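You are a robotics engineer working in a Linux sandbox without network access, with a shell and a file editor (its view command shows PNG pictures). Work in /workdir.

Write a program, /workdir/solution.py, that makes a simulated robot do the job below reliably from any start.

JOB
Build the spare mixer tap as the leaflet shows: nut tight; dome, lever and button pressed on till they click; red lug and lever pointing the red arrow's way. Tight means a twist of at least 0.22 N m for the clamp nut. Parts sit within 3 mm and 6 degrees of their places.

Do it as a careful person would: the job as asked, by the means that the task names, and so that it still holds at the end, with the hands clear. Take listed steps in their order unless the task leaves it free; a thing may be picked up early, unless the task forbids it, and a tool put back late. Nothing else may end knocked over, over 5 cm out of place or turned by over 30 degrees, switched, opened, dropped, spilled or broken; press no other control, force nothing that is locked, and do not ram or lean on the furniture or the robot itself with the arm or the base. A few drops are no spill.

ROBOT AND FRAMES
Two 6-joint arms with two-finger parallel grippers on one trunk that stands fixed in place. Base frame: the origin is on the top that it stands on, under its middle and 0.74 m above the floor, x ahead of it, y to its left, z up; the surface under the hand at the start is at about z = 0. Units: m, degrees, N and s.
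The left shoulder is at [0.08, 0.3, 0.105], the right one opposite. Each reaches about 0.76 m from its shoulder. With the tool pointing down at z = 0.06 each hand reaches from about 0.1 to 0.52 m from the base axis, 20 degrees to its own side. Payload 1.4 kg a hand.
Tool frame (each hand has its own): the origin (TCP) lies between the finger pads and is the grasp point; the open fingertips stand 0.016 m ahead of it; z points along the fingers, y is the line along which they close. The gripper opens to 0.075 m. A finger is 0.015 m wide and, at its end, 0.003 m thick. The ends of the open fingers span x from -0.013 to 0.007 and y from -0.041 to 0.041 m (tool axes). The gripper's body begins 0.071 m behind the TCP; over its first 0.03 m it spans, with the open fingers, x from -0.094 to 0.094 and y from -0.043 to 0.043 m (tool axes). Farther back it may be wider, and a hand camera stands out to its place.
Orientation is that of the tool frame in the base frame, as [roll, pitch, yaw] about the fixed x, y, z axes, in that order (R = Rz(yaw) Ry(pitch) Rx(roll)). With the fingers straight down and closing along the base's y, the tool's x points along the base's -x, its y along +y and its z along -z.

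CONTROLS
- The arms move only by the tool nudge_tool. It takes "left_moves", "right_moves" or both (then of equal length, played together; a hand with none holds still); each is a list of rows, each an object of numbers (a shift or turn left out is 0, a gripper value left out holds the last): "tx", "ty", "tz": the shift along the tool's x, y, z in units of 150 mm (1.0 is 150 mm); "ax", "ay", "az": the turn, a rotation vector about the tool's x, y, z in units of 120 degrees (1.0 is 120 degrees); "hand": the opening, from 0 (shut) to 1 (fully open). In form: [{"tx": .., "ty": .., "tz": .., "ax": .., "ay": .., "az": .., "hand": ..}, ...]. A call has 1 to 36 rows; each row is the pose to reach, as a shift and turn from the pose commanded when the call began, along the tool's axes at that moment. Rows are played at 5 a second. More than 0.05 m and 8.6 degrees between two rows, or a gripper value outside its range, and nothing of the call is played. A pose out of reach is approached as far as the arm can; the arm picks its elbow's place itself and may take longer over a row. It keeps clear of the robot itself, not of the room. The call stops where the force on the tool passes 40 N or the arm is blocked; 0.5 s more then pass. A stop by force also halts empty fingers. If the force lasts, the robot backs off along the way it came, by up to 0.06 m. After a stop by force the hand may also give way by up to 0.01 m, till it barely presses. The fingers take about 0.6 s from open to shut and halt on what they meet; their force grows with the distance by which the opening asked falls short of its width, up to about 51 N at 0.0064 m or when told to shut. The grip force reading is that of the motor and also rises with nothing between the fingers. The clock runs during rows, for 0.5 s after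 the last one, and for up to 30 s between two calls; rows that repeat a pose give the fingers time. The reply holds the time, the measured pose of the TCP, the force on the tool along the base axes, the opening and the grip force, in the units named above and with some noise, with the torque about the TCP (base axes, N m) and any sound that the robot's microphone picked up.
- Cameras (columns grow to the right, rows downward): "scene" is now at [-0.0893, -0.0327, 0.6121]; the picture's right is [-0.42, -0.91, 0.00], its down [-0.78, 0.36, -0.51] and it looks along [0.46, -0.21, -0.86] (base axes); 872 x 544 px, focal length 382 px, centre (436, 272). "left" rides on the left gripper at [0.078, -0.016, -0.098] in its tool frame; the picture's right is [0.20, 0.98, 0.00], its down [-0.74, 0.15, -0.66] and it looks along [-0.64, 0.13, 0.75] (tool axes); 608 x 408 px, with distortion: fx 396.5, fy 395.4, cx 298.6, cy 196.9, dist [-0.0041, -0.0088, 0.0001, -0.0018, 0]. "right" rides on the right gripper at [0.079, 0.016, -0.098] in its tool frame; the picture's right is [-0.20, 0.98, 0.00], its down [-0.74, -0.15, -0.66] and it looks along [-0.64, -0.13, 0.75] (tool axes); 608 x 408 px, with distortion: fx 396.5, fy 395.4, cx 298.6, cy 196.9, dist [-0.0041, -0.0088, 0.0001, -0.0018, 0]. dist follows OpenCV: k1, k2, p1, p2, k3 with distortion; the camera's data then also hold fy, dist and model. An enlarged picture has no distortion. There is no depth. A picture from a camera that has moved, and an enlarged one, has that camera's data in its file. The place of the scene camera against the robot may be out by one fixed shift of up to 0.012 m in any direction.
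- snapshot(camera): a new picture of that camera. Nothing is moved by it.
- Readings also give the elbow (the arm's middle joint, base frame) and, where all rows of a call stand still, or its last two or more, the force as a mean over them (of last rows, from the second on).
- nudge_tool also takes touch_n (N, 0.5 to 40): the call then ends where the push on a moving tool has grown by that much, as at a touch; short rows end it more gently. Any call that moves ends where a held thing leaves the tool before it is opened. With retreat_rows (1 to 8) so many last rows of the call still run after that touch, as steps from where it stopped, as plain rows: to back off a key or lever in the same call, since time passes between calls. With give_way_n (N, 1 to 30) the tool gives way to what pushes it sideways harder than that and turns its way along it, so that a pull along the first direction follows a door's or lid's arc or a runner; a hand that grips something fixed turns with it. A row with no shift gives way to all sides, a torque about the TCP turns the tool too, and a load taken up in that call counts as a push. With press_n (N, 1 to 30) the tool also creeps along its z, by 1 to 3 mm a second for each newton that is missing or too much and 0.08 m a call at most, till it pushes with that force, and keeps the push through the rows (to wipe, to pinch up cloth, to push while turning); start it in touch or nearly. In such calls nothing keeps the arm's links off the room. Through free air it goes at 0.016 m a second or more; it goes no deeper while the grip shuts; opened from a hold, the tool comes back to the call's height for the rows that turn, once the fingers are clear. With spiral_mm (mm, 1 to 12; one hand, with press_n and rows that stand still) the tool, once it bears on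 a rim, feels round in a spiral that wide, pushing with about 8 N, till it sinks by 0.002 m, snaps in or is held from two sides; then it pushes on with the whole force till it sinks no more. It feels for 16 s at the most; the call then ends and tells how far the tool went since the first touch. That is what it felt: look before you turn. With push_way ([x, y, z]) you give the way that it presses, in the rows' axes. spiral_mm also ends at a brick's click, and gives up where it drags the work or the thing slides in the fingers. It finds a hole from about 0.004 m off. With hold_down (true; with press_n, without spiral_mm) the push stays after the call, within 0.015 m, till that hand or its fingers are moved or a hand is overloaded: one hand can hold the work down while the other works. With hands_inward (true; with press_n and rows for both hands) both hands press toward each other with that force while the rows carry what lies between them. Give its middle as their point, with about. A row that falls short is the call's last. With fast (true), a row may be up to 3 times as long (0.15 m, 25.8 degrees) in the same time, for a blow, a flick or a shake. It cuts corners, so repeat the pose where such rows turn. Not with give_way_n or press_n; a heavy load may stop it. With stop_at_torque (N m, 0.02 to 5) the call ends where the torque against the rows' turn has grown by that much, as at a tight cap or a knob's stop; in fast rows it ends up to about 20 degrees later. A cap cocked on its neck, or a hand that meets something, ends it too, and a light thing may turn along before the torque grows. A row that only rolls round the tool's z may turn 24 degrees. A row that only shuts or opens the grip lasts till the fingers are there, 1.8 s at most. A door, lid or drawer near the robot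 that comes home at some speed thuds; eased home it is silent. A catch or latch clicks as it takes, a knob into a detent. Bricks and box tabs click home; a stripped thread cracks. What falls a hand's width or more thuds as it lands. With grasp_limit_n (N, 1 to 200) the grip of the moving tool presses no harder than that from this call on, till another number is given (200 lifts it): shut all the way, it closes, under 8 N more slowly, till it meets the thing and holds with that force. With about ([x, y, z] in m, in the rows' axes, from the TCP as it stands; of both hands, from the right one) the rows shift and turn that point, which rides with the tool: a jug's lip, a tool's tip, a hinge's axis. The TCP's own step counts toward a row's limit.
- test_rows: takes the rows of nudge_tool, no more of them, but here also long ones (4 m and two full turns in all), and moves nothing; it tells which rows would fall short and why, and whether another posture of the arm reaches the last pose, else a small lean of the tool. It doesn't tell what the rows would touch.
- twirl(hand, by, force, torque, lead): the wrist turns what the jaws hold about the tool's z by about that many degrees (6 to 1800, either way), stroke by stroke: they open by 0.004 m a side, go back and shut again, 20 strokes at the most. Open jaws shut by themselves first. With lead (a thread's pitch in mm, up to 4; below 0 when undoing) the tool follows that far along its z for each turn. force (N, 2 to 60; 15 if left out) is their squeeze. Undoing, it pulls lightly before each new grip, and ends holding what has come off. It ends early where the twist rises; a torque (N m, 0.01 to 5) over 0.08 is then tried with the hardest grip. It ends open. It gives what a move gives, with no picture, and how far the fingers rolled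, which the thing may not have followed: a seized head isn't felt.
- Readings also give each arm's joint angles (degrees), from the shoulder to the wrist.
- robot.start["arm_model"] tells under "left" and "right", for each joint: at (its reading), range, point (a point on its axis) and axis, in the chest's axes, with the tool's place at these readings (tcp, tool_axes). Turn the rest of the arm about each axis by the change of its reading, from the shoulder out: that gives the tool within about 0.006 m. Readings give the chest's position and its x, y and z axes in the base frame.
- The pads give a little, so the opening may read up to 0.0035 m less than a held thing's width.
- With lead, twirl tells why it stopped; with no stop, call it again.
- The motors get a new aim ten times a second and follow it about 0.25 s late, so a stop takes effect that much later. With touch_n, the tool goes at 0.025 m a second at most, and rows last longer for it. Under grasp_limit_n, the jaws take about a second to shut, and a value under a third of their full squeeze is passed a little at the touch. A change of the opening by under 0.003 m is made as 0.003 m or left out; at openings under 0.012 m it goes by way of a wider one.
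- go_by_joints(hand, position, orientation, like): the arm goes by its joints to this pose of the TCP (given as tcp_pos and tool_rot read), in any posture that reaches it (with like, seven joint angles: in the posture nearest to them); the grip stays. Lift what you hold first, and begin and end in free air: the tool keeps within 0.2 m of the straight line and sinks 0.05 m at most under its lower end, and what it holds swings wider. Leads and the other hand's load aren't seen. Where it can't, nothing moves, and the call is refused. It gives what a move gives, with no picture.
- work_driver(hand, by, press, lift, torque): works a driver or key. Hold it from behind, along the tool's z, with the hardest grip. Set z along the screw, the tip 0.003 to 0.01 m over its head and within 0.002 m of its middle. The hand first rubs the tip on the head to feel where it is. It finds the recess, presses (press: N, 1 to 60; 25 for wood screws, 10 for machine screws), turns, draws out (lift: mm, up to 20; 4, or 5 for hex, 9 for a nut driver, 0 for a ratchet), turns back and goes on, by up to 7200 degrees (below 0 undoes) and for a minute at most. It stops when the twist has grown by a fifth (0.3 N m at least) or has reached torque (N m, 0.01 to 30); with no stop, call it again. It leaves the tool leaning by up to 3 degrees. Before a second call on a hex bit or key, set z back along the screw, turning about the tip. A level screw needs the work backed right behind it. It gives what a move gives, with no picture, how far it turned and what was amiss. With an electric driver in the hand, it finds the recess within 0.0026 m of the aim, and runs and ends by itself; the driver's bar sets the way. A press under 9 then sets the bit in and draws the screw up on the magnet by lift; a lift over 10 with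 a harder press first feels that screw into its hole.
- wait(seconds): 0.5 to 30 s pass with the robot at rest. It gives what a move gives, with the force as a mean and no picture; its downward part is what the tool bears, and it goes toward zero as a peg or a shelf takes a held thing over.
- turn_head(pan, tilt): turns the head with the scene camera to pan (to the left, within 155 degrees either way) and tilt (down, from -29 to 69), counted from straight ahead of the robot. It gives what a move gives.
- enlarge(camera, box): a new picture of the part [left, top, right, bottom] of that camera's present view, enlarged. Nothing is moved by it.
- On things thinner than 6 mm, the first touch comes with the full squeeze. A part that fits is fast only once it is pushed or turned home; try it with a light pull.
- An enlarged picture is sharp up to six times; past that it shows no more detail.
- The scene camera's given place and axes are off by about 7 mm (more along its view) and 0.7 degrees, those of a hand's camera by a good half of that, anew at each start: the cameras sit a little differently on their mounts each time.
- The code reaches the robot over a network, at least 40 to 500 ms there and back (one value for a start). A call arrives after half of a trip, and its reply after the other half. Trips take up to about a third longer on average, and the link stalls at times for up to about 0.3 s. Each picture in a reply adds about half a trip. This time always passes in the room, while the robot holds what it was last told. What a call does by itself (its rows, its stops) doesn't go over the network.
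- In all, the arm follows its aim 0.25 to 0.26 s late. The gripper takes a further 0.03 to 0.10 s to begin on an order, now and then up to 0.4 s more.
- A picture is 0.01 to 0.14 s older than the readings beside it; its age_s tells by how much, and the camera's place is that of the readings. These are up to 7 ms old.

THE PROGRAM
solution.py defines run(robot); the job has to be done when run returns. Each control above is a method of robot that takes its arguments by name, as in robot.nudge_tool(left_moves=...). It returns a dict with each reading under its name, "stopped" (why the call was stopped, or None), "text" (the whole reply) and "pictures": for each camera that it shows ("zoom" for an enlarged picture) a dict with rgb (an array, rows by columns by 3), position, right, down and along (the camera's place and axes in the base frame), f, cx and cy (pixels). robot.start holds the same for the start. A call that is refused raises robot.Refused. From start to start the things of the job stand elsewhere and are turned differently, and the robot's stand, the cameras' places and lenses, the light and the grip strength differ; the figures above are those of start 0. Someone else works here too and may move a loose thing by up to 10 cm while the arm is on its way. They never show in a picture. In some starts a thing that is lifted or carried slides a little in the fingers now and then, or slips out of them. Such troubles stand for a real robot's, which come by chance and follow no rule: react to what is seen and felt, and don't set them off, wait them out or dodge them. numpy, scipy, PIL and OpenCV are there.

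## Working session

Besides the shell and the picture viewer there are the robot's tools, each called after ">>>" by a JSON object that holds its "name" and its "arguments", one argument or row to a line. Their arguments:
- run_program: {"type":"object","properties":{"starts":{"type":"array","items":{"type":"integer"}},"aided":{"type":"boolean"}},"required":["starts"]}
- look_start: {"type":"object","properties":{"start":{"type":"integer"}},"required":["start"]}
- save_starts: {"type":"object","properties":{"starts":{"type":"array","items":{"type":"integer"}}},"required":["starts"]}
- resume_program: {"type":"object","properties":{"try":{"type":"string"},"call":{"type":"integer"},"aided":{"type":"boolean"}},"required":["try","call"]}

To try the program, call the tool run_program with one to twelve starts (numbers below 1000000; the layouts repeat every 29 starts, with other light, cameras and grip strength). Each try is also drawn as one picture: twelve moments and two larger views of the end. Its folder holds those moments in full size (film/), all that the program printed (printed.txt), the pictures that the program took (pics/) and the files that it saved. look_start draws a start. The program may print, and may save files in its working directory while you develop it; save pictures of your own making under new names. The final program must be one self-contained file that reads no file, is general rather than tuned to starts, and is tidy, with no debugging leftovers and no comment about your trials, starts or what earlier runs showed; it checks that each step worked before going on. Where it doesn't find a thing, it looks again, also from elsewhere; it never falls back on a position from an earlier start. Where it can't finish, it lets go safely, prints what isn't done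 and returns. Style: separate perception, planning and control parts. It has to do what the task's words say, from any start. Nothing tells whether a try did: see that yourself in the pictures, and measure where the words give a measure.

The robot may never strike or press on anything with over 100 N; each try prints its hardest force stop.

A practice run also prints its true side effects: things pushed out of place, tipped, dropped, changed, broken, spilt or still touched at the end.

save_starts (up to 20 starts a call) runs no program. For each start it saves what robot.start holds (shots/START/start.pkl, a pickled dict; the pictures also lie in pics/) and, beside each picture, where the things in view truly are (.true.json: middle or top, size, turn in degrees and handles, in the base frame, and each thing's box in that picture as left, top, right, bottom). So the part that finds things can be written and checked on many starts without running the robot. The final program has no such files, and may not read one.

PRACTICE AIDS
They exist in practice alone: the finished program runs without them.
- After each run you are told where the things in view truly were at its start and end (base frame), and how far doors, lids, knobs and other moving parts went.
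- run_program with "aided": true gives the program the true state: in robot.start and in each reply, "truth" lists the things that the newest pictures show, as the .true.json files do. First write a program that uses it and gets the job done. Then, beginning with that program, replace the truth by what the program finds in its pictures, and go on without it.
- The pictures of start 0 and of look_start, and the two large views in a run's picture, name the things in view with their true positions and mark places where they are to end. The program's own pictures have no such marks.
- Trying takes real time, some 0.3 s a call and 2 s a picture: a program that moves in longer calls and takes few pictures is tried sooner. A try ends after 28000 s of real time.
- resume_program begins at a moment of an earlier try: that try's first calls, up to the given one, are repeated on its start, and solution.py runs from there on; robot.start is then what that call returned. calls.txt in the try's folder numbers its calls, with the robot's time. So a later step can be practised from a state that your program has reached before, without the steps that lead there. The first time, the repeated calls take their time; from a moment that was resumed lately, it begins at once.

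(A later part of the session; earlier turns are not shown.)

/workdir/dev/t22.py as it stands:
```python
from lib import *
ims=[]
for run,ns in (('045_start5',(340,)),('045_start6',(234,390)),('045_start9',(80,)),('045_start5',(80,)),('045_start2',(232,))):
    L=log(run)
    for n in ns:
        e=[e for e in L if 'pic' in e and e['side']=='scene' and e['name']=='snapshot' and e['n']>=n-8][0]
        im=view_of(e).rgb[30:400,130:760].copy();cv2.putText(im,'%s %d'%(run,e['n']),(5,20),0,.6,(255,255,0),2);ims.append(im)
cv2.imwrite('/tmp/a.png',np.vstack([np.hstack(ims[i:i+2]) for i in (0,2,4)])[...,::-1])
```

```bash
cd /workdir; cat src/j_job.py
```

```text
# ======================================================================================
# THE JOB: the leaflet's steps in their order, each checked and tried again where it failed
# ======================================================================================

ATTEMPTS = 12


class Job:
    def __init__(self, robot):
        self.worker = Worker(robot)
        self.room, self.hands, self.surveyor = self.worker.room, self.worker.hands, Surveyor(self.worker)
        self.steps, self.done = leaflet_steps(), 0
        self.spout_step = next(step for step in self.steps if step.shape is SPOUT)

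    def persist(self, action, *arguments):
        """Tries an action till it works, clearing up after each mishap."""
        for _ in range(3):
            try:
                return action(*arguments)
            except Trouble as trouble:
                self.recover(trouble)
        return action(*arguments)

    def holder(self):
        return next((hand for hand in self.hands.values() if hand.load is not None), None)

    def free_hands(self, keep=False):
        """Parks the hands, and sets down what they hold unless it is to be kept."""
        for attempt in range(4):
            try:
                for hand in sorted(self.hands.values(), key=lambda hand: hand.load is None, reverse=attempt % 2 == 0):
                    if not hand.parked():
                        self.worker.withdraw(hand)
                        if hand.load is None and self.holder():
                            self.worker.park(but=self.holder())
                if self.holder() and not keep:
                    self.put_down(self.holder())
                return self.worker.park()
            except Trouble as trouble:
                print(f"While clearing up, {trouble}.")

    def recover(self, trouble, step=None, keep=False):
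        """Frees the hands after a mishap and looks round again, at need also with the hands' cameras."""
        print(f"Trying again, as {trouble}.")
        self.free_hands(keep)
        try:
            self.surveyor.survey(step)
            if step and not self.room.all(step.shape):
                self.surveyor.search_by_hand([step.shape])
        except Trouble as more:
            print(f"While looking round, {more}.")
            self.free_hands(keep)

    def put_down(self, hand):
        step = next(step for step in self.steps if step.shape is hand.load.shape)
        self.worker.set_down(hand, plan_put_down(self.room, self.worker.space(hand), hand.load, step,
                                                 inv(hand.held), hand.opening()))

    def calibrate(self, hand):
        self.worker.calibrate(hand)
        self.worker.park()
        if not self.surveyor.check_board():
            raise Missing("the board was moved")

    def prepare(self):
        self.worker.unfold()
        self.persist(self.surveyor.survey)
        for hand in self.hands.values():
            self.persist(self.calibrate, hand)
        self.persist(self.surveyor.search_by_hand, [step.shape for step in self.steps])

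    def fetch(self, step, fines):
        """Gets a part of this step into a hand, and by way of the mat if need be, so that it can go home."""
        for _ in range(5):
            under_spout = apply(self.room.board.T, (0.13, 0, 0))
            plans = [(plan_carry(self.room, thing, step, fines), thing) for thing in self.room.all(step.shape)]
            if not plans:
                raise Missing(f"the {step.shape.name} was not found")
            carry, thing = min(plans, key=lambda plan: plan[0].cost - 99 * self.room.on_tap(plan[1].T)
                               - 5 * (norm(plan[1].T[:3, 3] - under_spout) < 0.13))
            if not np.isfinite(carry.cost):
                thing.lost, fines.give = True, min(fines.give + 0.003, 0.009)
                raise Trouble(f"the {step.shape.name} cannot be taken where it lies")
            hand = self.hands[carry.side]
            self.worker.park(but=hand)
            try:
                if not self.worker.take(hand, thing, carry, step.squeeze):
                    continue
            except Trouble as trouble:
                fines.taking.append((carry.side, carry.grip, 1.5 if isinstance(trouble, Missing) else 6.0))
                raise
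            if carry.spot is None:
                (fines.taking if carry.handed else fines.fitting).append((carry.side, carry.grip, 1.0))
                return self.worker.hand_over(hand, step, fines) if carry.handed else hand
            self.worker.set_down(hand, carry.spot)
            fines.taking, fines.give = [], 0.0
            self.worker.park()
            self.surveyor.survey(step)
        raise Trouble(f"no grasp brings the {step.shape.name} home")

    def seated(self, thing, step):
        """Whether the part shows on the tap at its height, level and turned the right way."""
        self.worker.park()
        if not self.surveyor.inspect(thing, step):
            return False
        T = inv(self.room.board.T) @ thing.T
        turned = np.abs(wrap(step.yaws - yaw_of(T))).min() if step.keyed else 0.0
        slack = 0.0045 if step.crown or step.shape is NUT else 0.0025
        return T[2, 3] < step.home + slack and tilt_of(T) < 5 * DEG and turned < 5 * DEG

    def mount(self, step):
        """Brings one part home on the tap; returns it."""
        fines, searches = Fines(), 0
        for attempt in range(ATTEMPTS):
            try:
                for thing in self.surveyor.lying():
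                    if attempt and thing.shape is step.shape and self.room.on_tap(thing.T) and self.seated(thing, step):
                        return thing
                if not self.holder():
                    self.make_way(wary=len(fines.fitting) > 2)
                    self.surveyor.remember(step)
                hand = self.holder() or self.fetch(step, fines)
                thing, clicks = hand.load, self.worker.rig.clicks
                home = self.worker.slide_on(hand, step, self.worker.hover(hand, step, step.snug or attempt > 1))
                if step.crown:
                    self.worker.press(hand, home[:3, 3], clicks)
                self.worker.let_go(hand)
                if self.seated(thing, step):
                    return thing
                raise Trouble(f"the {step.shape.name} does not sit right")
            except Trouble as trouble:
                awkward = isinstance(trouble, Awkward) and self.holder()
                if awkward:
                    fines.fitting.append((awkward.side, inv(awkward.held), 3.0))
                self.recover(trouble, step, keep=attempt % 2 == 0 and not awkward)
                searches = 0 if self.room.all(step.shape) else searches + 1
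                if searches == 3:
                    raise Missing(f"the {step.shape.name} was not found")
        raise Trouble(f"the {step.shape.name} could not be fitted")

    def make_way(self, wary):
        """Swivels the spout aside where it hinders the next step; if wary, also where it only narrows the choice."""
        later = self.steps[self.done:]
        for spout in self.room.all(SPOUT, fitted=True):
            now = yaw_of(inv(self.room.board.T) @ spout.T)
            if wary:
                self.point_spout(best_spout_yaw(self.room, spout, later[:1], choice=8))
            elif later[0] is self.steps[self.steps.index(self.spout_step) + 1] or hindrance(self.room, spout, now, later[:1]) > 5:
                self.point_spout(best_spout_yaw(self.room, spout, later))

    def point_spout(self, yaw):
        """Swivels the spout till it shows pointing along that yaw from the arrow."""
        spout, aim, arrived = self.room.all(SPOUT, fitted=True)[0], yaw, False
        for attempt in range(7):
            self.worker.park()
            if not self.surveyor.inspect(spout, self.spout_step):
                raise Missing("the spout does not show on the tap")
            self.room.seat(spout, self.spout_step.home)
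            miss = wrap(yaw_of(inv(self.room.board.T) @ spout.T) - yaw)
            if abs(miss) < (12 if yaw or self.done < len(self.steps) else 1.2 + 0.5 * attempt) * DEG:
                return
            aim -= arrived * np.clip(miss, -4 * DEG, 4 * DEG)
            arrived = self.worker.swivel(spout, self.spout_step, aim)
        raise Trouble("the spout does not point the right way")

    def screw_down(self, nut, step, height):
        """Tightens the nut that was put on at that height."""
        self.worker.tighten(nut, step)
        self.worker.park()
        if self.surveyor.inspect(nut, step) and nut.T[2, 3] > max(height, step.home) - 0.002:
            raise Trouble("the nut has not gone down")
        self.room.seat(nut, step.home - THREAD_RUN)

    def click_home(self, thing, step):
        if not self.worker.press_on_top(thing, step):
            raise Trouble(f"the {step.shape.name} did not click")

    def build(self):
        for step in self.steps[self.done:]:
            clicks = self.worker.rig.clicks
            thing = self.mount(step)
            height = thing.T[2, 3]
            self.room.seat(thing, step.home)
            if step.shape is NUT:
                self.persist(self.screw_down, thing, step, height)
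            if step.crown and self.worker.rig.clicks == clicks:
                self.persist(self.click_home, thing, step)
            self.done += 1
        self.persist(self.point_spout, 0.0)

    def give_up(self, trouble):
        """Lets go safely and tells what is left to do."""
        self.free_hands()
        left = [step.shape.name for step in self.steps[self.done:]] or ["the spout's direction"]
        print(f"Stopped, as {trouble}. Not done: {', '.join(left)}.")


def run(robot):
    job = Job(robot)
    try:
        job.prepare()
        job.build()
        print("The tap is built.")
    except Trouble as trouble:
        job.give_up(trouble)
```

```bash
cd /workdir; cat src/h_skills.py
```

```text
# ======================================================================================
# CONTROL: the skills from which the job is put together
# ======================================================================================

PITCH, THREAD_RUN = 1.5 * MM, 4 * MM
TIGHT = 0.34


class Worker:
    """The head and the two hands in their room."""

    def __init__(self, robot):
        self.rig, self.room = Rig(robot), Room()
        self.head = Head(self.rig)
        self.hands = {side: Hand(self.rig, side) for side in ARM_BASES}
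        self.room.arms = {side: hand.arm for side, hand in self.hands.items()}

    def space(self, hand, without=()):
        other = self.hands[other_side(hand.side)]
        if other.load is not None:
            other.load.T = other.part()
        return self.room.space(hand.side, [*without, hand.load], other.q())

    def travel(self, hand, goal, opening=None, margin=0.022):
        """Takes a hand and what it holds to these joints by a free way."""
        if np.isnan(goal).any():
            raise Trouble("a pose is out of reach")
        load = hand.load and (hand.load.shape, hand.held)
        corners = self.space(hand).path(hand.goal, goal, max(opening or 0, hand.opening()), load, margin)
        if corners is None:
            raise Trouble("there is no free way")
        hand.through(corners, pace=0.8 if load else 1.0, opening=opening)

    def park(self, but=None):
        for hand in self.hands.values():
            if hand is not but and not hand.parked():
                self.travel(hand, PARKED[hand.side])

    def unfold(self):
        """Draws both hands up and back from where they begin, before anything is known of the room."""
        for hand in self.hands.values():
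            hand.through([hand.goal, FOLDED, PARKED[hand.side]])

    def blockers(self, hand, view, without=()):
        """The fingers and the things that may hide something in this view."""
        back = inv(view.T)
        near = [thing for thing in self.room.things if thing not in without and thing is not hand.load
                and norm(thing.middle() - view.T[:3, 3]) < 0.25 + thing.shape.radius]
        return view.fingers + [(thing.shape.mesh, back @ thing.T) for thing in near]

    def measure_mount(self, hand):
        """Where the camera truly sits on the hand, as the fingers show against one background or another."""
        found = []
        for q in (FOLDED, PARKED[hand.side], FOLDED + (0, 0, 0, 0, 0, 1.0)):
            self.travel(hand, q)
            views = []
            for opening in (FULL_OPENING, 0.02):
                hand.fingers(opening)
                views.append((hand.picture(), hand.opening()))
            found.append(find_mount(hand.arm.seen_mount, views))
            if found[-1][1].support > 0.48:
                break
        return max(found, key=lambda pair: pair[1].support)[0]

    def calibrate(self, hand):
        """Finds the camera's mount, and the arm's true geometry from views of the board."""
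        arm, board, failures = hand.arm, self.room.board, 0
        arm.reset(self.measure_mount(hand))
        while len(arm.sightings) < 5:
            goal = next_board_view(self.space(hand), board, hand.goal, len(arm.sightings) + failures)
            self.travel(hand, goal, FULL_OPENING, margin=0.022 if len(arm.sightings) > 1 else 0.05)
            view = hand.picture()
            seen, fit = sight_board(view, board, self.blockers(hand, view, [board]), len(arm.sightings) < 2)
            if fit.support > 0.68 - 0.03 * failures and fit.count > 80:
                arm.learn(hand.q(), seen @ POST_MARK, board.T @ POST_MARK, SIGHTING_WEIGHTS)
            elif failures < 1 + len(arm.sightings):
                failures += 1
            else:
                raise Missing(f"the {hand.side} camera did not find the board")

    # ---------------------------------------------------------------- taking and setting down

    def look_at(self, hand, thing, reach=0.012):
        """A thing's pose as it shows from close by."""
        view, shape = hand.picture(surroundings(thing.T, thing.shape, reach)), thing.shape
        other, blockers = self.hands[other_side(hand.side)], self.blockers(hand, view, [thing])
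        tilt = 0.05 if shape is SPOUT or tilt_of(thing.T) > 2 * DEG else 0.006
        yaw = {CARTRIDGE: 0.4, LEVER: 0.12, SPOUT: 0.05, GASKET: 0.04, PLATE: 0.04}.get(shape, 1e-4)
        spread = [reach / 2, reach / 2, 0.002, tilt, tilt, yaw]
        if other.load is thing or (shape is not SPOUT and tilt_of(thing.T) > 10 * DEG):
            spread = [0.004] * 3 + [0.1] * 3
            blockers.append((fingers_at(other.opening()), inv(view.T) @ other.tool()))
        T, fit = best_front(view, PATTERN_OF[shape], [thing.T], spread, blockers, reach)
        if fit.support < 0.55 and not thing.fitted:
            T, fit = shake(view, shape, T, fit, blockers, reach)
        if fit.support < 0.45:
            thing.lost = not thing.fitted
            raise Missing(f"the {shape.name} is not where it was")
        return PATTERN_OF[shape].nearest(T, thing.T)

    def close_on(self, hand, at, width, squeeze):
        """Moves the open fingers in from behind to the tool pose at, and shuts them on something that wide."""
        hand.line(at @ shift(z=-0.7 * BACK_OFF), raised(at, 0.003), pace=0.6, hold=1)
        hand.settle(0.9 * MM, 3 * MM, tries=2)
        balls = hand_ball_centres(at, opened(width))
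        touches = min(balls[:, 2].min(), distance(self.room.board.solids()[:1], balls).min()) < 0.003
        hand.line(at, hold=1, push=hand.pressing(-1.5 * touches * UP, apply(at, FINGERTIP)))
        if not touches:
            hand.settle(1.2 * MM, 1.2 * MM, tries=2)
        before = hand.tool()
        if not -0.0045 < hand.fingers(0.0, squeeze) - width < 0.003:
            self.back_off(hand, width)
            raise Trouble("the fingers did not close on the part")
        return before

    def back_off(self, hand, width):
        """Takes the strain off the arm, opens the fingers and draws them back as far as is in reach."""
        hand.line(hand.tool())
        hand.fingers(opened(width))
        goals = hand.tool() @ np.array([shift(z=-BACK_OFF * share) for share in (1, 0.8, 0.6, 0.4)])
        hand.line(goals[np.argmax(hand.arm.margin(hand.arm.joints(goals)) > 0)], pace=0.6)

    def grasp(self, hand, thing, grip, width, squeeze):
        """Looks at a thing and closes on it, unless it turns out to lie otherwise than planned; tells if it did."""
        expected = thing.T
        self.travel(hand, hand.arm.joints(thing.T @ grip @ shift(z=-BACK_OFF)), opened(width))
        thing.T = self.look_at(hand, thing)
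        at = thing.T @ grip
        change = offset(expected, thing.T)
        if norm(change[:3]) > 0.025 or norm(change[3:]) > 15 * DEG or hand.arm.margin(hand.arm.joints(at)) < 0:
            return False
        hand.held = inv(self.close_on(hand, at, width, squeeze)) @ thing.T
        hand.held[1, 3] = inv(grip)[1, 3]
        hand.load, hand.width = thing, hand.opening()
        return True

    def take(self, hand, thing, carry, squeeze):
        """Picks a thing up as planned; tells if it could."""
        if not self.grasp(hand, thing, carry.grip, carry.width, squeeze):
            return False
        if self.room.on_peg(thing):
            self.draw_off_peg(hand, thing.T, carry.grip)
        else:
            hand.line(raised(thing.T @ carry.grip, self.room.lift(thing)), pace=0.4, hold=1)
        return True

    def draw_off_peg(self, hand, T, grip):
        """Lifts the spout off its peg nose down, as it locks there if its sleeve lags behind. Where the stand comes
        along all the same, that is set down again, and the spout is dipped further and rocked as it rises."""
        rise, sleeve = self.room.lift(hand.load), shift(z=0.02)
        heights = np.linspace(0, rise, 81)
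        for attempt in range(4):
            dips = np.interp(heights, (0, 0.002, 0.035, 0.05, rise), np.array([0, 1, 3, 3, 0]) + 2.5 * attempt)
            dips += 1.5 * np.sin(heights / 0.002) * (heights < 0.038) * (attempt > 0)
            poses = np.array([raised(T, z) @ sleeve @ turn_y(a * DEG) @ inv(sleeve) for z, a in zip(heights, dips)])
            hand.line(poses[0] @ grip, pace=0.25, hold=1)
            hand.follow(hand.arm.joints(poses @ grip), hold=1, rows=23 if attempt else 11)
            if not any(self.hangs_on(hand, stand, rise) for stand in self.room.all(STAND)):
                return
        hand.line(T @ grip, pace=0.25, hold=1)
        self.let_go(hand)
        raise Trouble("the stand came up with the spout")

    def hangs_on(self, hand, stand, rise):
        """Whether the stand shows better somewhere up to that rise than on the mat."""
        poses = [stand.T] + [raised(stand.T, z) @ turn_y(-5 * DEG) for z in np.linspace(0.01, rise - 0.01, 5)]
        merits = np.zeros(len(poses))
        for eye in (hand, self.head):
            view = eye.picture(np.vstack([apply(T, STAND.skin) for T in poses]))
            blockers = [(mesh, inv(view.T) @ T) for mesh, T in ((SPOUT.mesh, hand.part()),
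                                                                (fingers_at(hand.opening()), hand.tool()))]
            spreads = [[0.01, 0.01, 0.002, 0.01, 0.01, 0.05]] + [[0.008] * 3 + [0.06] * 3] * (len(poses) - 1)
            fits = [locate(view, STAND.mesh, T, spread, blockers, 0.018) for T, spread in zip(poses, spreads)]
            merits += [fit.merit() * (T is poses[0] or apply(found, STAND.middle)[2] > 0.04)
                       for T, (found, fit) in zip(poses, fits)]
        return merits[1:].max() > 1.5 * merits[0]

    def let_go(self, hand):
        thing, hand.load = hand.load, None
        thing.T = hand.part()
        self.back_off(hand, hand.opening())

    def check_hold(self, hand):
        """Measures how the held thing lies in the fingers."""
        view = hand.picture(surroundings(hand.part(), hand.load.shape, 0.012))
        held, fit = locate_held(Sight(view, inv(hand.arm.mount), hand.opening()), hand.load.shape, hand.held, 0.006)
        return held if fit.support > 0.45 else hand.held

    def hand_over(self, giver, step, fines):
        """Passes what a hand holds to the other one, in a grasp that suits the step; returns that hand."""
        taker, thing = self.hands[other_side(giver.side)], giver.load
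        meeting = Meeting(self.room, thing, step, taker.side, fines)
        for _ in range(3):
            giver.held = self.check_hold(giver)
            cost, T, k = meeting.plan(inv(giver.held), giver.opening())
            if not np.isfinite(cost):
                break
            self.park(but=giver)
            self.travel(giver, giver.arm.joints(T @ inv(giver.held)))
            thing.T = giver.part()
            if self.grasp(taker, thing, step.grasps.T[k], step.grasps.width[k], step.squeeze):
                self.let_go(giver)
                self.park(but=taker)
                return taker
            giver.held = giver.held @ pose(rotation=(inv(giver.part()) @ thing.T)[:3, :3])
        raise Awkward(f"the {step.shape.name} cannot be handed over")

    def set_down(self, hand, spot):
        """Puts the held thing on the mat at this pose."""
        self.travel(hand, hand.arm.joints(raised(spot, 0.025) @ inv(hand.held)))
        held = self.check_hold(hand)
        if hand.arm.margin(hand.arm.joints(spot @ inv(held))) > 0:
            hand.held = held
        self.lower(hand, hand.landing(spot, 0.0))
        self.bear_down(hand, hand.landing(spot, 0.0), 3.0)
        self.let_go(hand)

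    def withdraw(self, hand):
        """Gets a hand out of close quarters after a mishap, with what it still holds."""
        hand.line(hand.tool(), pace=0.5)
        if hand.load is not None:
            hand.load.T = hand.part()
            rise = self.room.lift(hand.load) if self.room.on_tap(hand.load.T) else 0.05 - hand.load.T[2, 3]
            goals = [raised(hand.tool(), rise * share) for share in (1, 0.7, 0.4) if rise > 0]
        elif self.space(hand).gaps(hand.q(), opened(hand.opening())).min() < 0.012:
            hand.fingers(opened(hand.opening()))
            goals = [hand.tool() @ shift(z=-BACK_OFF * share) for share in (1, 0.7, 0.4)]
        else:
            goals = []
        for goal in goals:
            if hand.arm.margin(hand.arm.joints(goal)) > -1 * DEG:
                return hand.line(goal, pace=0.3)

    # ---------------------------------------------------------------- fitting

    def post_witness(self, hand, height):
        """Brings the other hand to where its camera sees this one's work at that height on the tap, if there is
        such a place; gives the second camera to look with."""
        witness, eye = self.hands[other_side(hand.side)], self.head if hand.load.shape is SPOUT else hand
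        q = witness_view(self.space(witness), witness.goal, self.room.space(hand.side, [hand.load]), hand.q(),
                         apply(self.room.board.T, (0, 0, height)), eye.camera()[:3, 3])
        if q is None:
            return [self.head] if eye is hand else []
        self.travel(witness, q, FULL_OPENING, margin=0.03)
        return [witness]

    def look_at_fit(self, hand, height, reach, witnesses=()):
        """Measures the held part against the tap; returns the board's pose as it shows from here, or None."""
        tool, shape = hand.tool(), hand.load.shape

        def around(size):
            return np.vstack([apply(tool @ hand.held, (0, 0, min(shape.top, 0.04) / 2)) + size * CORNERS,
                              apply(self.room.board.T, (0, 0, height - 0.02)) + size * CORNERS])

        own = around(0.05 if shape in (GASKET, PLATE) else 0.03 + reach)
        views = [self.head.picture(np.vstack([own, apply(tool @ hand.held, shape.skin)])) if shape is SPOUT
                 else hand.picture(own)] + [witness.picture(around(0.045)) for witness in witnesses]
        board, held = locate_fit(views, self.room.board.T, self.room.tap_mesh(), height, shape, tool, hand.held,
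                                 hand.opening(), reach)
        if held is not None:
            hand.held = held
        return board if held is not None else None

    def hover(self, hand, step, witnessed):
        """Brings the held part exactly over its place; returns the part's pose at home."""
        board, yaw, found, witnesses = self.room.board.T, None, 0, []
        for look in range(7):
            costs = fitting_costs(self.room.space(hand.side, [hand.load]), step, self.room.board.T,
                                  inv(hand.held)[None], np.array([hand.opening()]), measured=True)[0]
            if not np.isfinite(costs.min()):
                raise Awkward(f"the {step.shape.name} cannot be fitted as it is held")
            if yaw is None or costs[yaw] > costs.min() + 4:
                yaw, found, witnesses = costs.argmin(), 0, []
                above = shift(z=step.entry + HOVER) @ turn_z(step.yaws[yaw])
                q = hand.arm.joints(np.array([raised(board, more) @ above @ inv(hand.held) for more in (0.012, 0.006, 0)]))
                self.park(but=hand)
                self.travel(hand, q[np.argmax(hand.arm.margin(q) >= min(2 * DEG, hand.arm.margin(q).max()))])
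            if witnessed and found == 1:
                witnesses = self.post_witness(hand, step.entry)
            seen = self.look_at_fit(hand, step.entry, (0.003 if found else 0.005) * (1 + look // 3), witnesses)
            if seen is None:
                seen = self.look_at_fit(hand, step.entry, 0.012, witnesses)
            if seen is None:
                raise Missing(f"the {step.shape.name} and the tap do not show together")
            board, found = seen, found + 1
            miss = offset(hand.part(), board @ above)
            if found > 1 and norm(miss[:2]) < (0.6 + 0.2 * found) * MM and norm(miss[3:]) < (0.6 + 0.2 * found) * DEG:
                return board @ shift(z=step.home) @ turn_z(step.yaws[yaw])
            if hand.arm.margin(hand.arm.joints(board @ above @ inv(hand.held))) > 0:
                hand.line(board @ above @ inv(hand.held), pace=0.5, hold=1)
                hand.settle(0.6 * MM, 3 * MM, point=hand.held[:3, 3], tries=2)
        raise Trouble(f"the {step.shape.name} could not be lined up")

    @staticmethod
    def lower(hand, T):
        """Lowers the held part toward the pose T; tells by how much it stays above it."""
        hand.line(T @ inv(hand.held), pace=0.25, hold=1)
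        return hand.part()[2, 3] - T[2, 3]

    @staticmethod
    def bear_down(hand, T, force):
        """Pushes the held part straight down from where it sticks above the pose T; tells by how much it stays
        above T."""
        at = raised(T, max(0.0, hand.part()[2, 3] - T[2, 3]))
        hand.line(at @ inv(hand.held), pace=0.25, hold=1, push=hand.pressing(-force * UP, at[:3, 3]))
        return hand.part()[2, 3] - T[2, 3]

    @staticmethod
    def feel_round(hand, T, turns_, rock, swing):
        """Moves the part, as it is pushed down, in a spiral round the pose T, rocking it and swinging it about
        its axis, till it sinks; tells if it did."""
        at = raised(T, hand.part()[2, 3] - T[2, 3])
        for turn in range(turns_):
            poses = [moved(at, np.r_[0.2 * MM * a * np.array([math.cos(a), math.sin(a), 0]), min(1, a / 9) * np.array(
                [rock * math.cos(1.4 * a), rock * math.sin(1.4 * a), swing * math.sin(0.75 * a)])])
                     for a in np.linspace(turn, turn + 1, 25) * 2 * math.pi]
            hand.follow(hand.arm.joints(np.array(poses) @ inv(hand.held)), hand.push, rows=8 + 3 * turn)
            if hand.part()[2, 3] < at[2, 3] - 0.002:
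                return True
        return False

    def slide_on(self, hand, step, home):
        """Leads the held part over each narrow place down to its home, and gives that as it was felt; where the
        part jams it is lifted off again."""
        def felt():
            return pose(np.r_[hand.part()[:2, 3], home[2, 3]], home[:3, :3])

        sleeve, last = step.shape is SPOUT, hand.landing(home, home[2, 3])[2, 3] - home[2, 3]
        swing = step.keyed * (2.5 if step.shape.radius > 0.1 else 6) * DEG
        self.lower(hand, raised(home, step.entry + 0.003 - step.home))
        hand.settle(0.5 * MM, 3 * MM, point=hand.held[:3, 3], tries=2)
        for height in (*step.stages, step.home):
            rise, allowed = max(height - step.home, last), 0.004 if step.crown or height > step.home else 0.0028
            allowed = min(allowed, max(0.001, step.entry - 0.0015 - step.home - rise))
            lag, forces = self.lower(hand, raised(home, rise)), [2.5, 5.5]
            guided = hand.part()[2, 3] - home[2, 3] < step.entry - step.home - 0.006
            if sleeve and guided:
                home = felt()
            while lag > allowed and forces:
                before, lag = lag, self.bear_down(hand, raised(home, rise), forces[0])
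                if lag > max(allowed, before - 0.0015):
                    if self.feel_round(hand, home, 3 if guided or sleeve else 5, 1.5 * DEG * sleeve, swing):
                        home = felt()
                    else:
                        forces.pop(0)
                    lag = hand.part()[2, 3] - home[2, 3] - rise
            if lag > allowed:
                self.lower(hand, raised(home, step.entry + HOVER - step.home))
                raise Trouble(f"the {step.shape.name} did not slide on")
        self.bear_down(hand, raised(home, last), 2.5)
        return home

    def press(self, hand, point, clicks):
        """Presses down at a point, harder and harder, till it clicks or the fingers slide; tells if it clicked."""
        self.park(but=hand)
        at = hand.tool()
        for force in PRESS_FORCES:
            push = hand.pressing(-force * UP, point)
            asked = hand.command(hand.goal, push)
            if self.rig.clicks > clicks or hand.tool()[2, 3] < at[2, 3] - 0.011 \
                    or joint_margin(asked) < -1.5 * DEG or lag_of(hand.goal, asked) > MOST_LAG:
                break
            try:
                hand.follow(hand.goal[None], push, pace=0.35, hold=1)
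            except Stopped:
                break
        hand.line(hand.tool(), pace=0.5)
        return self.rig.clicks > clicks

    def press_on_top(self, thing, step):
        """Presses a part that sits on the tap with the fingertips; tells if it clicked."""
        self.park()
        (cost, at), hand = min(((plan_press(self.space(hand, [thing]), thing.T, step), hand)
                                for hand in self.hands.values()), key=lambda plan: plan[0][0])
        if not np.isfinite(cost):
            raise Trouble(f"the {step.shape.name} cannot be reached from above")
        self.travel(hand, hand.arm.joints(raised(at, 0.025)), 0.03)
        at = self.look_at(hand, thing, 0.004) @ inv(thing.T) @ at
        hand.line(raised(at, 0.005), pace=0.4, hold=1, opening=step.crown[1] * MM)
        hand.settle(0.6 * MM, 2 * MM)
        hand.line(at, pace=0.15, hold=1, push=hand.pressing(-3 * UP, apply(at, FINGERTIP)))
        clicked = self.press(hand, apply(at, FINGERTIP), self.rig.clicks)
        hand.line(raised(at, 0.025), pace=0.5)
        return clicked

    # ---------------------------------------------------------------- turning

    def tighten(self, nut, step):
        """Runs the nut down stroke by stroke and draws it tight."""
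        (grasp, span), hand = max(((plan_stroke(self.space(hand, [nut]), nut.T, step.grasps), hand)
                                   for hand in self.hands.values()), key=lambda plan: plan[0][1])
        if span < 30 * DEG:
            raise Trouble("the nut cannot be turned")
        grip, width = step.grasps.T[grasp], step.grasps.width[grasp]
        self.park(but=hand)
        self.travel(hand, hand.arm.joints(nut.T @ grip @ shift(z=-BACK_OFF)), opened(width))
        T = self.look_at(hand, nut, 0.004)
        T = pose(T[:3, 3], nut.T[:3, :3])
        self.close_on(hand, T @ grip, width, step.squeeze)
        angles = np.linspace(0, span - 6 * DEG, 30)
        for _ in range(math.ceil(1700 * DEG / angles[-1])):
            sink = np.minimum(angles * PITCH / (2 * math.pi), max(0.0, T[2, 3] - step.home + 0.005))
            arc = hand.arm.joints(np.array([raised(T, -dz) @ turn_z(-a) @ grip for a, dz in zip(angles, sink)]))
            try:
                hand.follow(arc, hand.pressing(-3 * UP, T[:3, 3]), stop_at_torque=0.2)
            except Stopped:
                if self.draw_tight(hand, T[:3, 3]):
                    self.back_off(hand, width)
                    return
            T = raised(T, -sink[np.abs(arc - hand.q()).sum(1).argmin()])
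            hand.fingers(width + 0.012)
            back = hand.arm.joints(np.array([T @ turn_z(-a) @ grip for a in angles]))
            hand.follow(back[np.abs(back - hand.q()).sum(1).argmin()::-1], hold=1)
            hand.fingers(0.0, step.squeeze)
        self.back_off(hand, width)
        raise Trouble("the nut did not get tight")

    @staticmethod
    def draw_tight(hand, axis):
        """With the hardest grip turns slowly on about an upright axis; tells whether the twist got high enough."""
        hand.fingers(0.0, 60)
        start, best = hand.tool(), 0.0
        for angle in np.arange(3, 40, 2) * DEG:
            ahead = pose(axis) @ turn_z(-angle) @ pose(-axis) @ start
            if hand.arm.margin(hand.arm.joints(ahead)) < 0 or best > TIGHT or (angle > 12 * DEG and best < 0.12):
                break
            hand.line(ahead, pace=0.2, hold=2)
            best = max(best, min(hand.reading("moment")[2], -(hand.miss()[5] + 0.7 * DEG) * JOINT_STIFFNESS[5]))
        return best > TIGHT

    def swivel(self, spout, step, yaw):
        """Leads the spout round by its pipe toward a yaw, as far as one grasp can take it; tells if it arrived."""
        grasps = step.grasps
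        plans = [(*plan_swivel(self.space(hand, [spout]), arc, grasps.T, grasps.width, grasps.cost / 3), hand, arc)
                 for arc in list(swivel_arcs(self.room, spout, yaw))[:1] for hand in self.hands.values()]
        merit, grasp, count, hand, arc = max(plans, key=lambda plan: plan[0], default=(-np.inf,) + (None,) * 4)
        if not np.isfinite(merit):
            raise Trouble("the spout cannot be swivelled")
        grip, width = grasps.T[grasp], grasps.width[grasp]
        self.park(but=hand)
        self.travel(hand, hand.arm.joints(arc[0] @ grip @ shift(z=-BACK_OFF)), opened(width))
        self.close_on(hand, arc[0] @ grip, width, 15)
        hand.line(*(arc[1:count] @ grip), pace=0.5, hold=1)
        hand.settle(1.0 * MM, 5 * MM, tries=2)
        spout.T = arc[count - 1]
        self.back_off(hand, width)
        return count == len(arc)
```

```bash
cd /workdir; cat src/i_survey.py; cd dev; sed -i "s/e\['side'\]=='scene'/e.get('side')=='scene'/" t22.py; python t22.py
```

```text
# ======================================================================================
# PERCEPTION: keeping the room up to date
# ======================================================================================

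AHEAD = (-10, 57)
LOOKS = (AHEAD, (-48, 55), (30, 55))


class Surveyor:
    """Finds the things on the mat and measures those on the tap, while the arms are parked."""

    def __init__(self, worker):
        self.worker, self.room, self.head = worker, worker.room, worker.head
        self.mat_points, self.forgotten, self.doubts, self.views = np.zeros((0, 2)), [], [], 0
        self.cells = self.odds = self.before = None

    def face_board(self):
        if self.head.angles != AHEAD:
            self.head.turn(*AHEAD)

    def lacking(self):
        """The patterns of the things whose places are not known."""
        return [pattern for pattern in PATTERNS if sum(t.shape is pattern.shape for t in self.room.things) < pattern.count]

    def lying(self):
        """The things that are neither fitted nor held."""
        return [thing for thing in self.room.things
                if not thing.fitted and all(thing is not hand.load for hand in self.worker.hands.values())]

    def forget(self, thing):
        self.room.things.remove(thing)
        self.forgotten.append(thing)
        self.doubts.append(thing)

    def chart(self, view):
        """Sorts a view into paints, leaving out the robot and what lies beyond the mat."""
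        chart, hands = Chart(view), self.worker.hands.values()
        if self.room.board is None or self.head.angles not in self.head.errors:
            self.mat_points = np.vstack([self.mat_points, chart.mat_points()])
            if len(self.mat_points) < 8:
                raise Missing("the mat does not show")
            self.room.set_mat(mat_borders(self.mat_points))
        chart.hide_robot([TRUNK_FOOT] + [solid for hand in hands for solid in self.room.arm_solids(hand.side, hand.q())])
        chart.hide_beyond(self.room.mat)
        for hand in hands:
            chart.hide(fingers_at(hand.opening()), hand.tool())
            if hand.load is not None:
                chart.hide(hand.load.shape.mesh, hand.part())
        return chart

    def may_have_fallen(self, shape):
        return shape not in FIXTURES and any(thing.shape is shape for thing in self.forgotten)

    def plausible(self, eye, thing, others):
        """Whether a part can lie there: neither in the table, nor in another part or the robot's feet; and the scene
        camera is not believed where it has twice shown that part in vain."""
        middle, room = thing.middle(), self.room
        misleading = sum(old.shape is thing.shape and norm(old.middle() - middle) < 0.015 for old in self.doubts) > 1
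        return (apply(thing.T, thing.shape.mesh.vertices)[:, 2].min() > -0.005 and not (misleading and eye is self.head)
                and distance([TRUNK_FOOT, *room.arm_feet()], middle[None] * (1, 1, 0))[0] > min(thing.shape.radius / 2, 0.012)
                and all(norm(other.middle() - middle) > 0.014 or other.fitted or other.shape in FIXTURES for other in others))

    def examine(self, eye, pattern, poses, itself=None):
        """Looks closely at a place where a thing may lie; gives its pose if it does."""
        shape, room = pattern.shape, self.room
        fallen, others = self.may_have_fallen(shape), [thing for thing in room.things if thing is not itself]
        view = eye.picture(np.vstack([apply(T, shape.skin) + (0.03 if fallen else 0.015) * way
                                      for T in poses for way in CORNERS]))
        blockers = view.fingers + [(thing.shape.mesh, inv(view.T) @ thing.T) for thing in others]
        T, fit = identify(view, pattern, poses, blockers, room.supports(itself), fallen)
        shown = fit.support > pattern.least and fit.count > 60
        if fallen and shape is not SPOUT and tilt_of(T) > 3 * DEG:
            shown &= min(fit.support, fit.coverage()[1]) > 0.6
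        if shape not in FIXTURES:
            shown &= view.inside(view.project(apply(T, shape.mesh.vertices))).mean() > 0.6
            shown &= self.plausible(eye, Thing(shape, T), others)
        return T if shown else None

    def search(self, eye, chart, pattern):
        """Yields the poses of such things that a chart shows."""
        for (poses, _), _ in zip(chart.search(pattern), range(3 + pattern.count)):
            T = self.examine(eye, pattern, poses + self.on_supports(chart.view, pattern.shape, poses))
            if T is not None:
                yield T

    def on_supports(self, view, shape, poses):
        """The poses on top of other things that look much like these on the mat, and the spout's on its peg."""
        found = [raised(stand.T, 0.014) for stand in self.room.all(STAND) if shape is SPOUT
                 and min(norm(stand.middle() - apply(T, shape.middle)) for T in poses) < 0.15]
        for where, half, rounding in self.room.supports() if self.may_have_fallen(shape) else ():
            rays = [view.T[:3, 3] - apply(T, shape.middle) for T in poses]
            higher = [pose(ray * (where[2, 3] + half[2]) / ray[2]) @ T for ray, T in zip(rays, poses)]
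            found += [T for T in higher
                      if distance([(where, half, rounding)], apply(T, shape.middle)[None])[0] < min(shape.top, FAR)]
        return found

    def find_board(self):
        """Finds the board for the first time; that sight of it levels the base frame."""
        for angles in LOOKS:
            for T in self.search(self.head, self.chart(self.head.turn(*angles)), BOARD_PATTERN):
                self.room.board = Thing(BOARD, T, fitted=True)
                self.room.things.append(self.room.board)
                return self.look(angles)
        raise Missing("the board was not found")

    def check_board(self):
        """Tells whether the board stands where it stood, and if not finds where it has been pushed."""
        view, known = self.look(AHEAD), self.room.board.T

        def found_from(poses):
            T = self.examine(self.head, BOARD_PATTERN, poses, self.room.board)
            return T if T is None else min((T, T @ turn_z(math.pi)), key=lambda T: norm(offset(known, T)[3:]))

        T = found_from([known])
        if T is not None and norm(offset(known, T) * (1, 1, 1, 0, 0, 0.1)) < 0.002:
            return True
        rough, _ = locate(view, self.room.tap_mesh(), known, [0.1, 0.1, 0.002, 0.01, 0.01, 0.2], [], 0.13,
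                          np.arange(-6, 7) * 0.08)
        T = found_from([rough, known])
        if T is None:
            raise Missing("the board is not where it was")
        self.room.move_board(T)
        return False

    def look(self, angles):
        """The whole view at this pan and tilt, where the camera's error is measured on the board once."""
        view = self.head.turn(*angles)
        if angles not in self.head.errors:
            self.chart(view)
            close = self.head.picture(apply(self.room.board.T, BOARD.skin))
            seen, fit = sight_board(close, self.room.board, [], False)
            error = inv(close.told) @ (self.room.board.T @ inv(seen) if fit.support > 0.5 else close.T)
            self.head.errors[angles] = error
            view.T = self.head.camera()
        return view

    def in_view(self, chart, thing):
        points = apply(thing.T, thing.shape.skin)
        shown = chart.shows(points)
        for other in self.room.things:
            if other is not thing:
                shown &= ~other.shape.mesh.hides(apply(inv(other.T), chart.view.T[:3, 3]), apply(inv(other.T), points))
        return shown.mean() > 0.7

    def recheck(self, chart, doubted):
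        """Measures anew the things whose paints do not show where they should, and those of the doubted shape."""
        for thing in self.lying():
            pattern = PATTERN_OF[thing.shape]
            if not self.room.on_tap(thing.T) and self.in_view(chart, thing) \
                    and (thing.shape is doubted or chart.match(pattern, thing.T) < 0.58):
                T = self.examine(self.head, pattern, [thing.T], thing)
                if T is None:
                    self.forget(thing)
                else:
                    thing.T = T

    def add_found(self, eye, chart, patterns):
        for pattern in patterns:
            for T in self.search(eye, chart, pattern):
                self.room.things.append(Thing(pattern.shape, T))
                if pattern.shape not in (STAND, REST):
                    chart.hide(pattern.shape.mesh, T)
                if pattern not in self.lacking():
                    break

    def take_in(self, eye, view, doubted=None):
        """Forgets what is no longer where a view should show it, and adds what it shows of the lacking things."""
        chart = self.chart(view)
        if eye is self.head:
            self.recheck(chart, doubted)
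        for thing in self.room.things:
            if thing.shape not in (STAND, REST):
                chart.hide(thing.shape.mesh, thing.T)
        self.add_found(eye, chart, self.lacking())
        self.weigh_cells(chart, eye is self.head)

    def weigh_cells(self, chart, from_afar):
        """A lacking thing is not where the mat shows bare, and likelier where something unknown shows, unless close
        looks keep failing to tell what that is."""
        spots = self.cells + lattice((-0.009, 0, 0.009), (-0.009, 0, 0.009), 0)[:, None]
        shown, bare = (np.array([chart.shows(points, paint) for points in spots]) for paint in (None, "mat"))
        odd = (shown & ~bare).any(0) & (self.odds > 0)
        self.odds[odd] = np.where(from_afar | (self.odds[odd] == 1), 4, 0.4 * self.odds[odd])
        self.odds[bare.all(0)] = 0

    def survey(self, step=None):
        """Brings the room up to date with the scene camera; the parts for this step are found anew."""
        if self.room.board is None:
            self.find_board()
        else:
            self.check_board()
        for thing in self.lying():
            if thing.lost or (step and self.room.on_tap(thing.T) and not self.inspect(thing, step)):
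                self.forget(thing)
        self.cells = self.room.mat_cells()
        self.odds = np.ones(len(self.cells))
        for old in [thing for thing in self.forgotten if step and thing.shape is step.shape][-1:]:
            self.trace_back(Thing(old.shape, old.T), step)
        for angles in LOOKS:
            self.take_in(self.head, self.look(angles), step.shape if step and angles == AHEAD else None)
            if not self.lacking():
                break
        self.face_board()

    def remember(self, step):
        """Keeps a view of the room as it is, against which the part of this step will stand out if it falls."""
        if self.room.all(step.shape) and PATTERN_OF[step.shape] not in self.lacking():
            self.before = self.look(AHEAD)

    def trace_back(self, thing, step):
        """Looks for a lost part on the tap, then wherever the room has changed, and then where it last lay."""
        pattern, last = PATTERN_OF[thing.shape], thing.T
        if pattern in self.lacking() and self.before is not None:
            chart = self.chart(self.look(AHEAD))
            chart.keep_changes(self.before)
            if self.inspect(thing, step, 0.6) and chart.shows(apply(thing.T, thing.shape.skin), "mat").mean() < 0.75:
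                self.room.things.append(thing)
            else:
                self.add_found(self.head, chart, [pattern])
        if pattern in self.lacking() and last[2, 3] < 0.07:
            T = self.examine(self.head, pattern, [last])
            self.room.things += [] if T is None else [Thing(thing.shape, T)]

    def search_by_hand(self, wanted):
        """Looks with the hands' cameras where the scene camera cannot, first near the last known places, for as
        long as one of the wanted shapes is lacking."""
        for seed in self.views + np.arange(20):
            weights = self.odds * (distance(self.room.solids(), self.cells) > 0.008)
            if not any(pattern.shape in wanted for pattern in self.lacking()) or not weights.any():
                break
            for old in [thing for thing in self.forgotten if thing.shape in wanted][-2:]:
                weights *= np.where(np.linalg.norm(self.cells[:, :2] - old.middle()[:2], axis=1) < 0.13, 5, 1)
            cells, weights = self.cells[weights > 0], weights[weights > 0]
            gain, q, hand = max(((*next_search_view(self.room.space(hand.side), cells, weights, seed), hand)
                                 for hand in self.worker.hands.values() if hand.load is None), key=lambda plan: plan[0])
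            if gain > 0:
                self.views += 1
                self.worker.park(but=hand)
                self.worker.travel(hand, q, FULL_OPENING)
                view = hand.picture()
                self.odds[np.linalg.norm(view.project(self.cells) - view.centre + (0, 60), axis=1) < 120] *= 0.7
                self.take_in(hand, view)
        self.doubts = []
        self.worker.park()

    def inspect(self, thing, step, least=0.4):
        """Measures a part on the tap and puts its pose right; tells whether it is there at all."""
        board, shape = self.room.board.T, step.shape
        self.face_board()
        yaw = yaw_of(inv(board) @ thing.T)
        yaw = step.yaws[np.abs(wrap(step.yaws - yaw)).argmin()] if step.keyed else yaw
        rises = np.arange(-THREAD_RUN * (shape is NUT), min(step.entry - step.home, 0.03) + 0.002, 0.004)
        homes = [shift(z=step.home + rise) @ turn_z(yaw) for rise in rises]
        if shape is SPOUT:
            homes += [homes[0] @ turn_z(aside * DEG) for aside in (-12, -9, -6, -3, 3, 6, 9, 12)]
        view = self.head.picture(np.vstack([apply(board @ T, shape.skin) + 0.012 * way
                                            for T in homes for way in CORNERS]))
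        swing = {SPOUT: 0.15, CARTRIDGE: 0.06, LEVER: 0.06, GASKET: 0.02, PLATE: 0.02}.get(shape, 1e-4)
        T, fit = locate_on_tap(view, board, self.room.tap_mesh([thing]), shape, homes, swing, [])
        shown = fit.support > least and T[2, 3] > homes[0][2, 3] - 0.003
        if shown:
            thing.T = board @ T
        return shown
```

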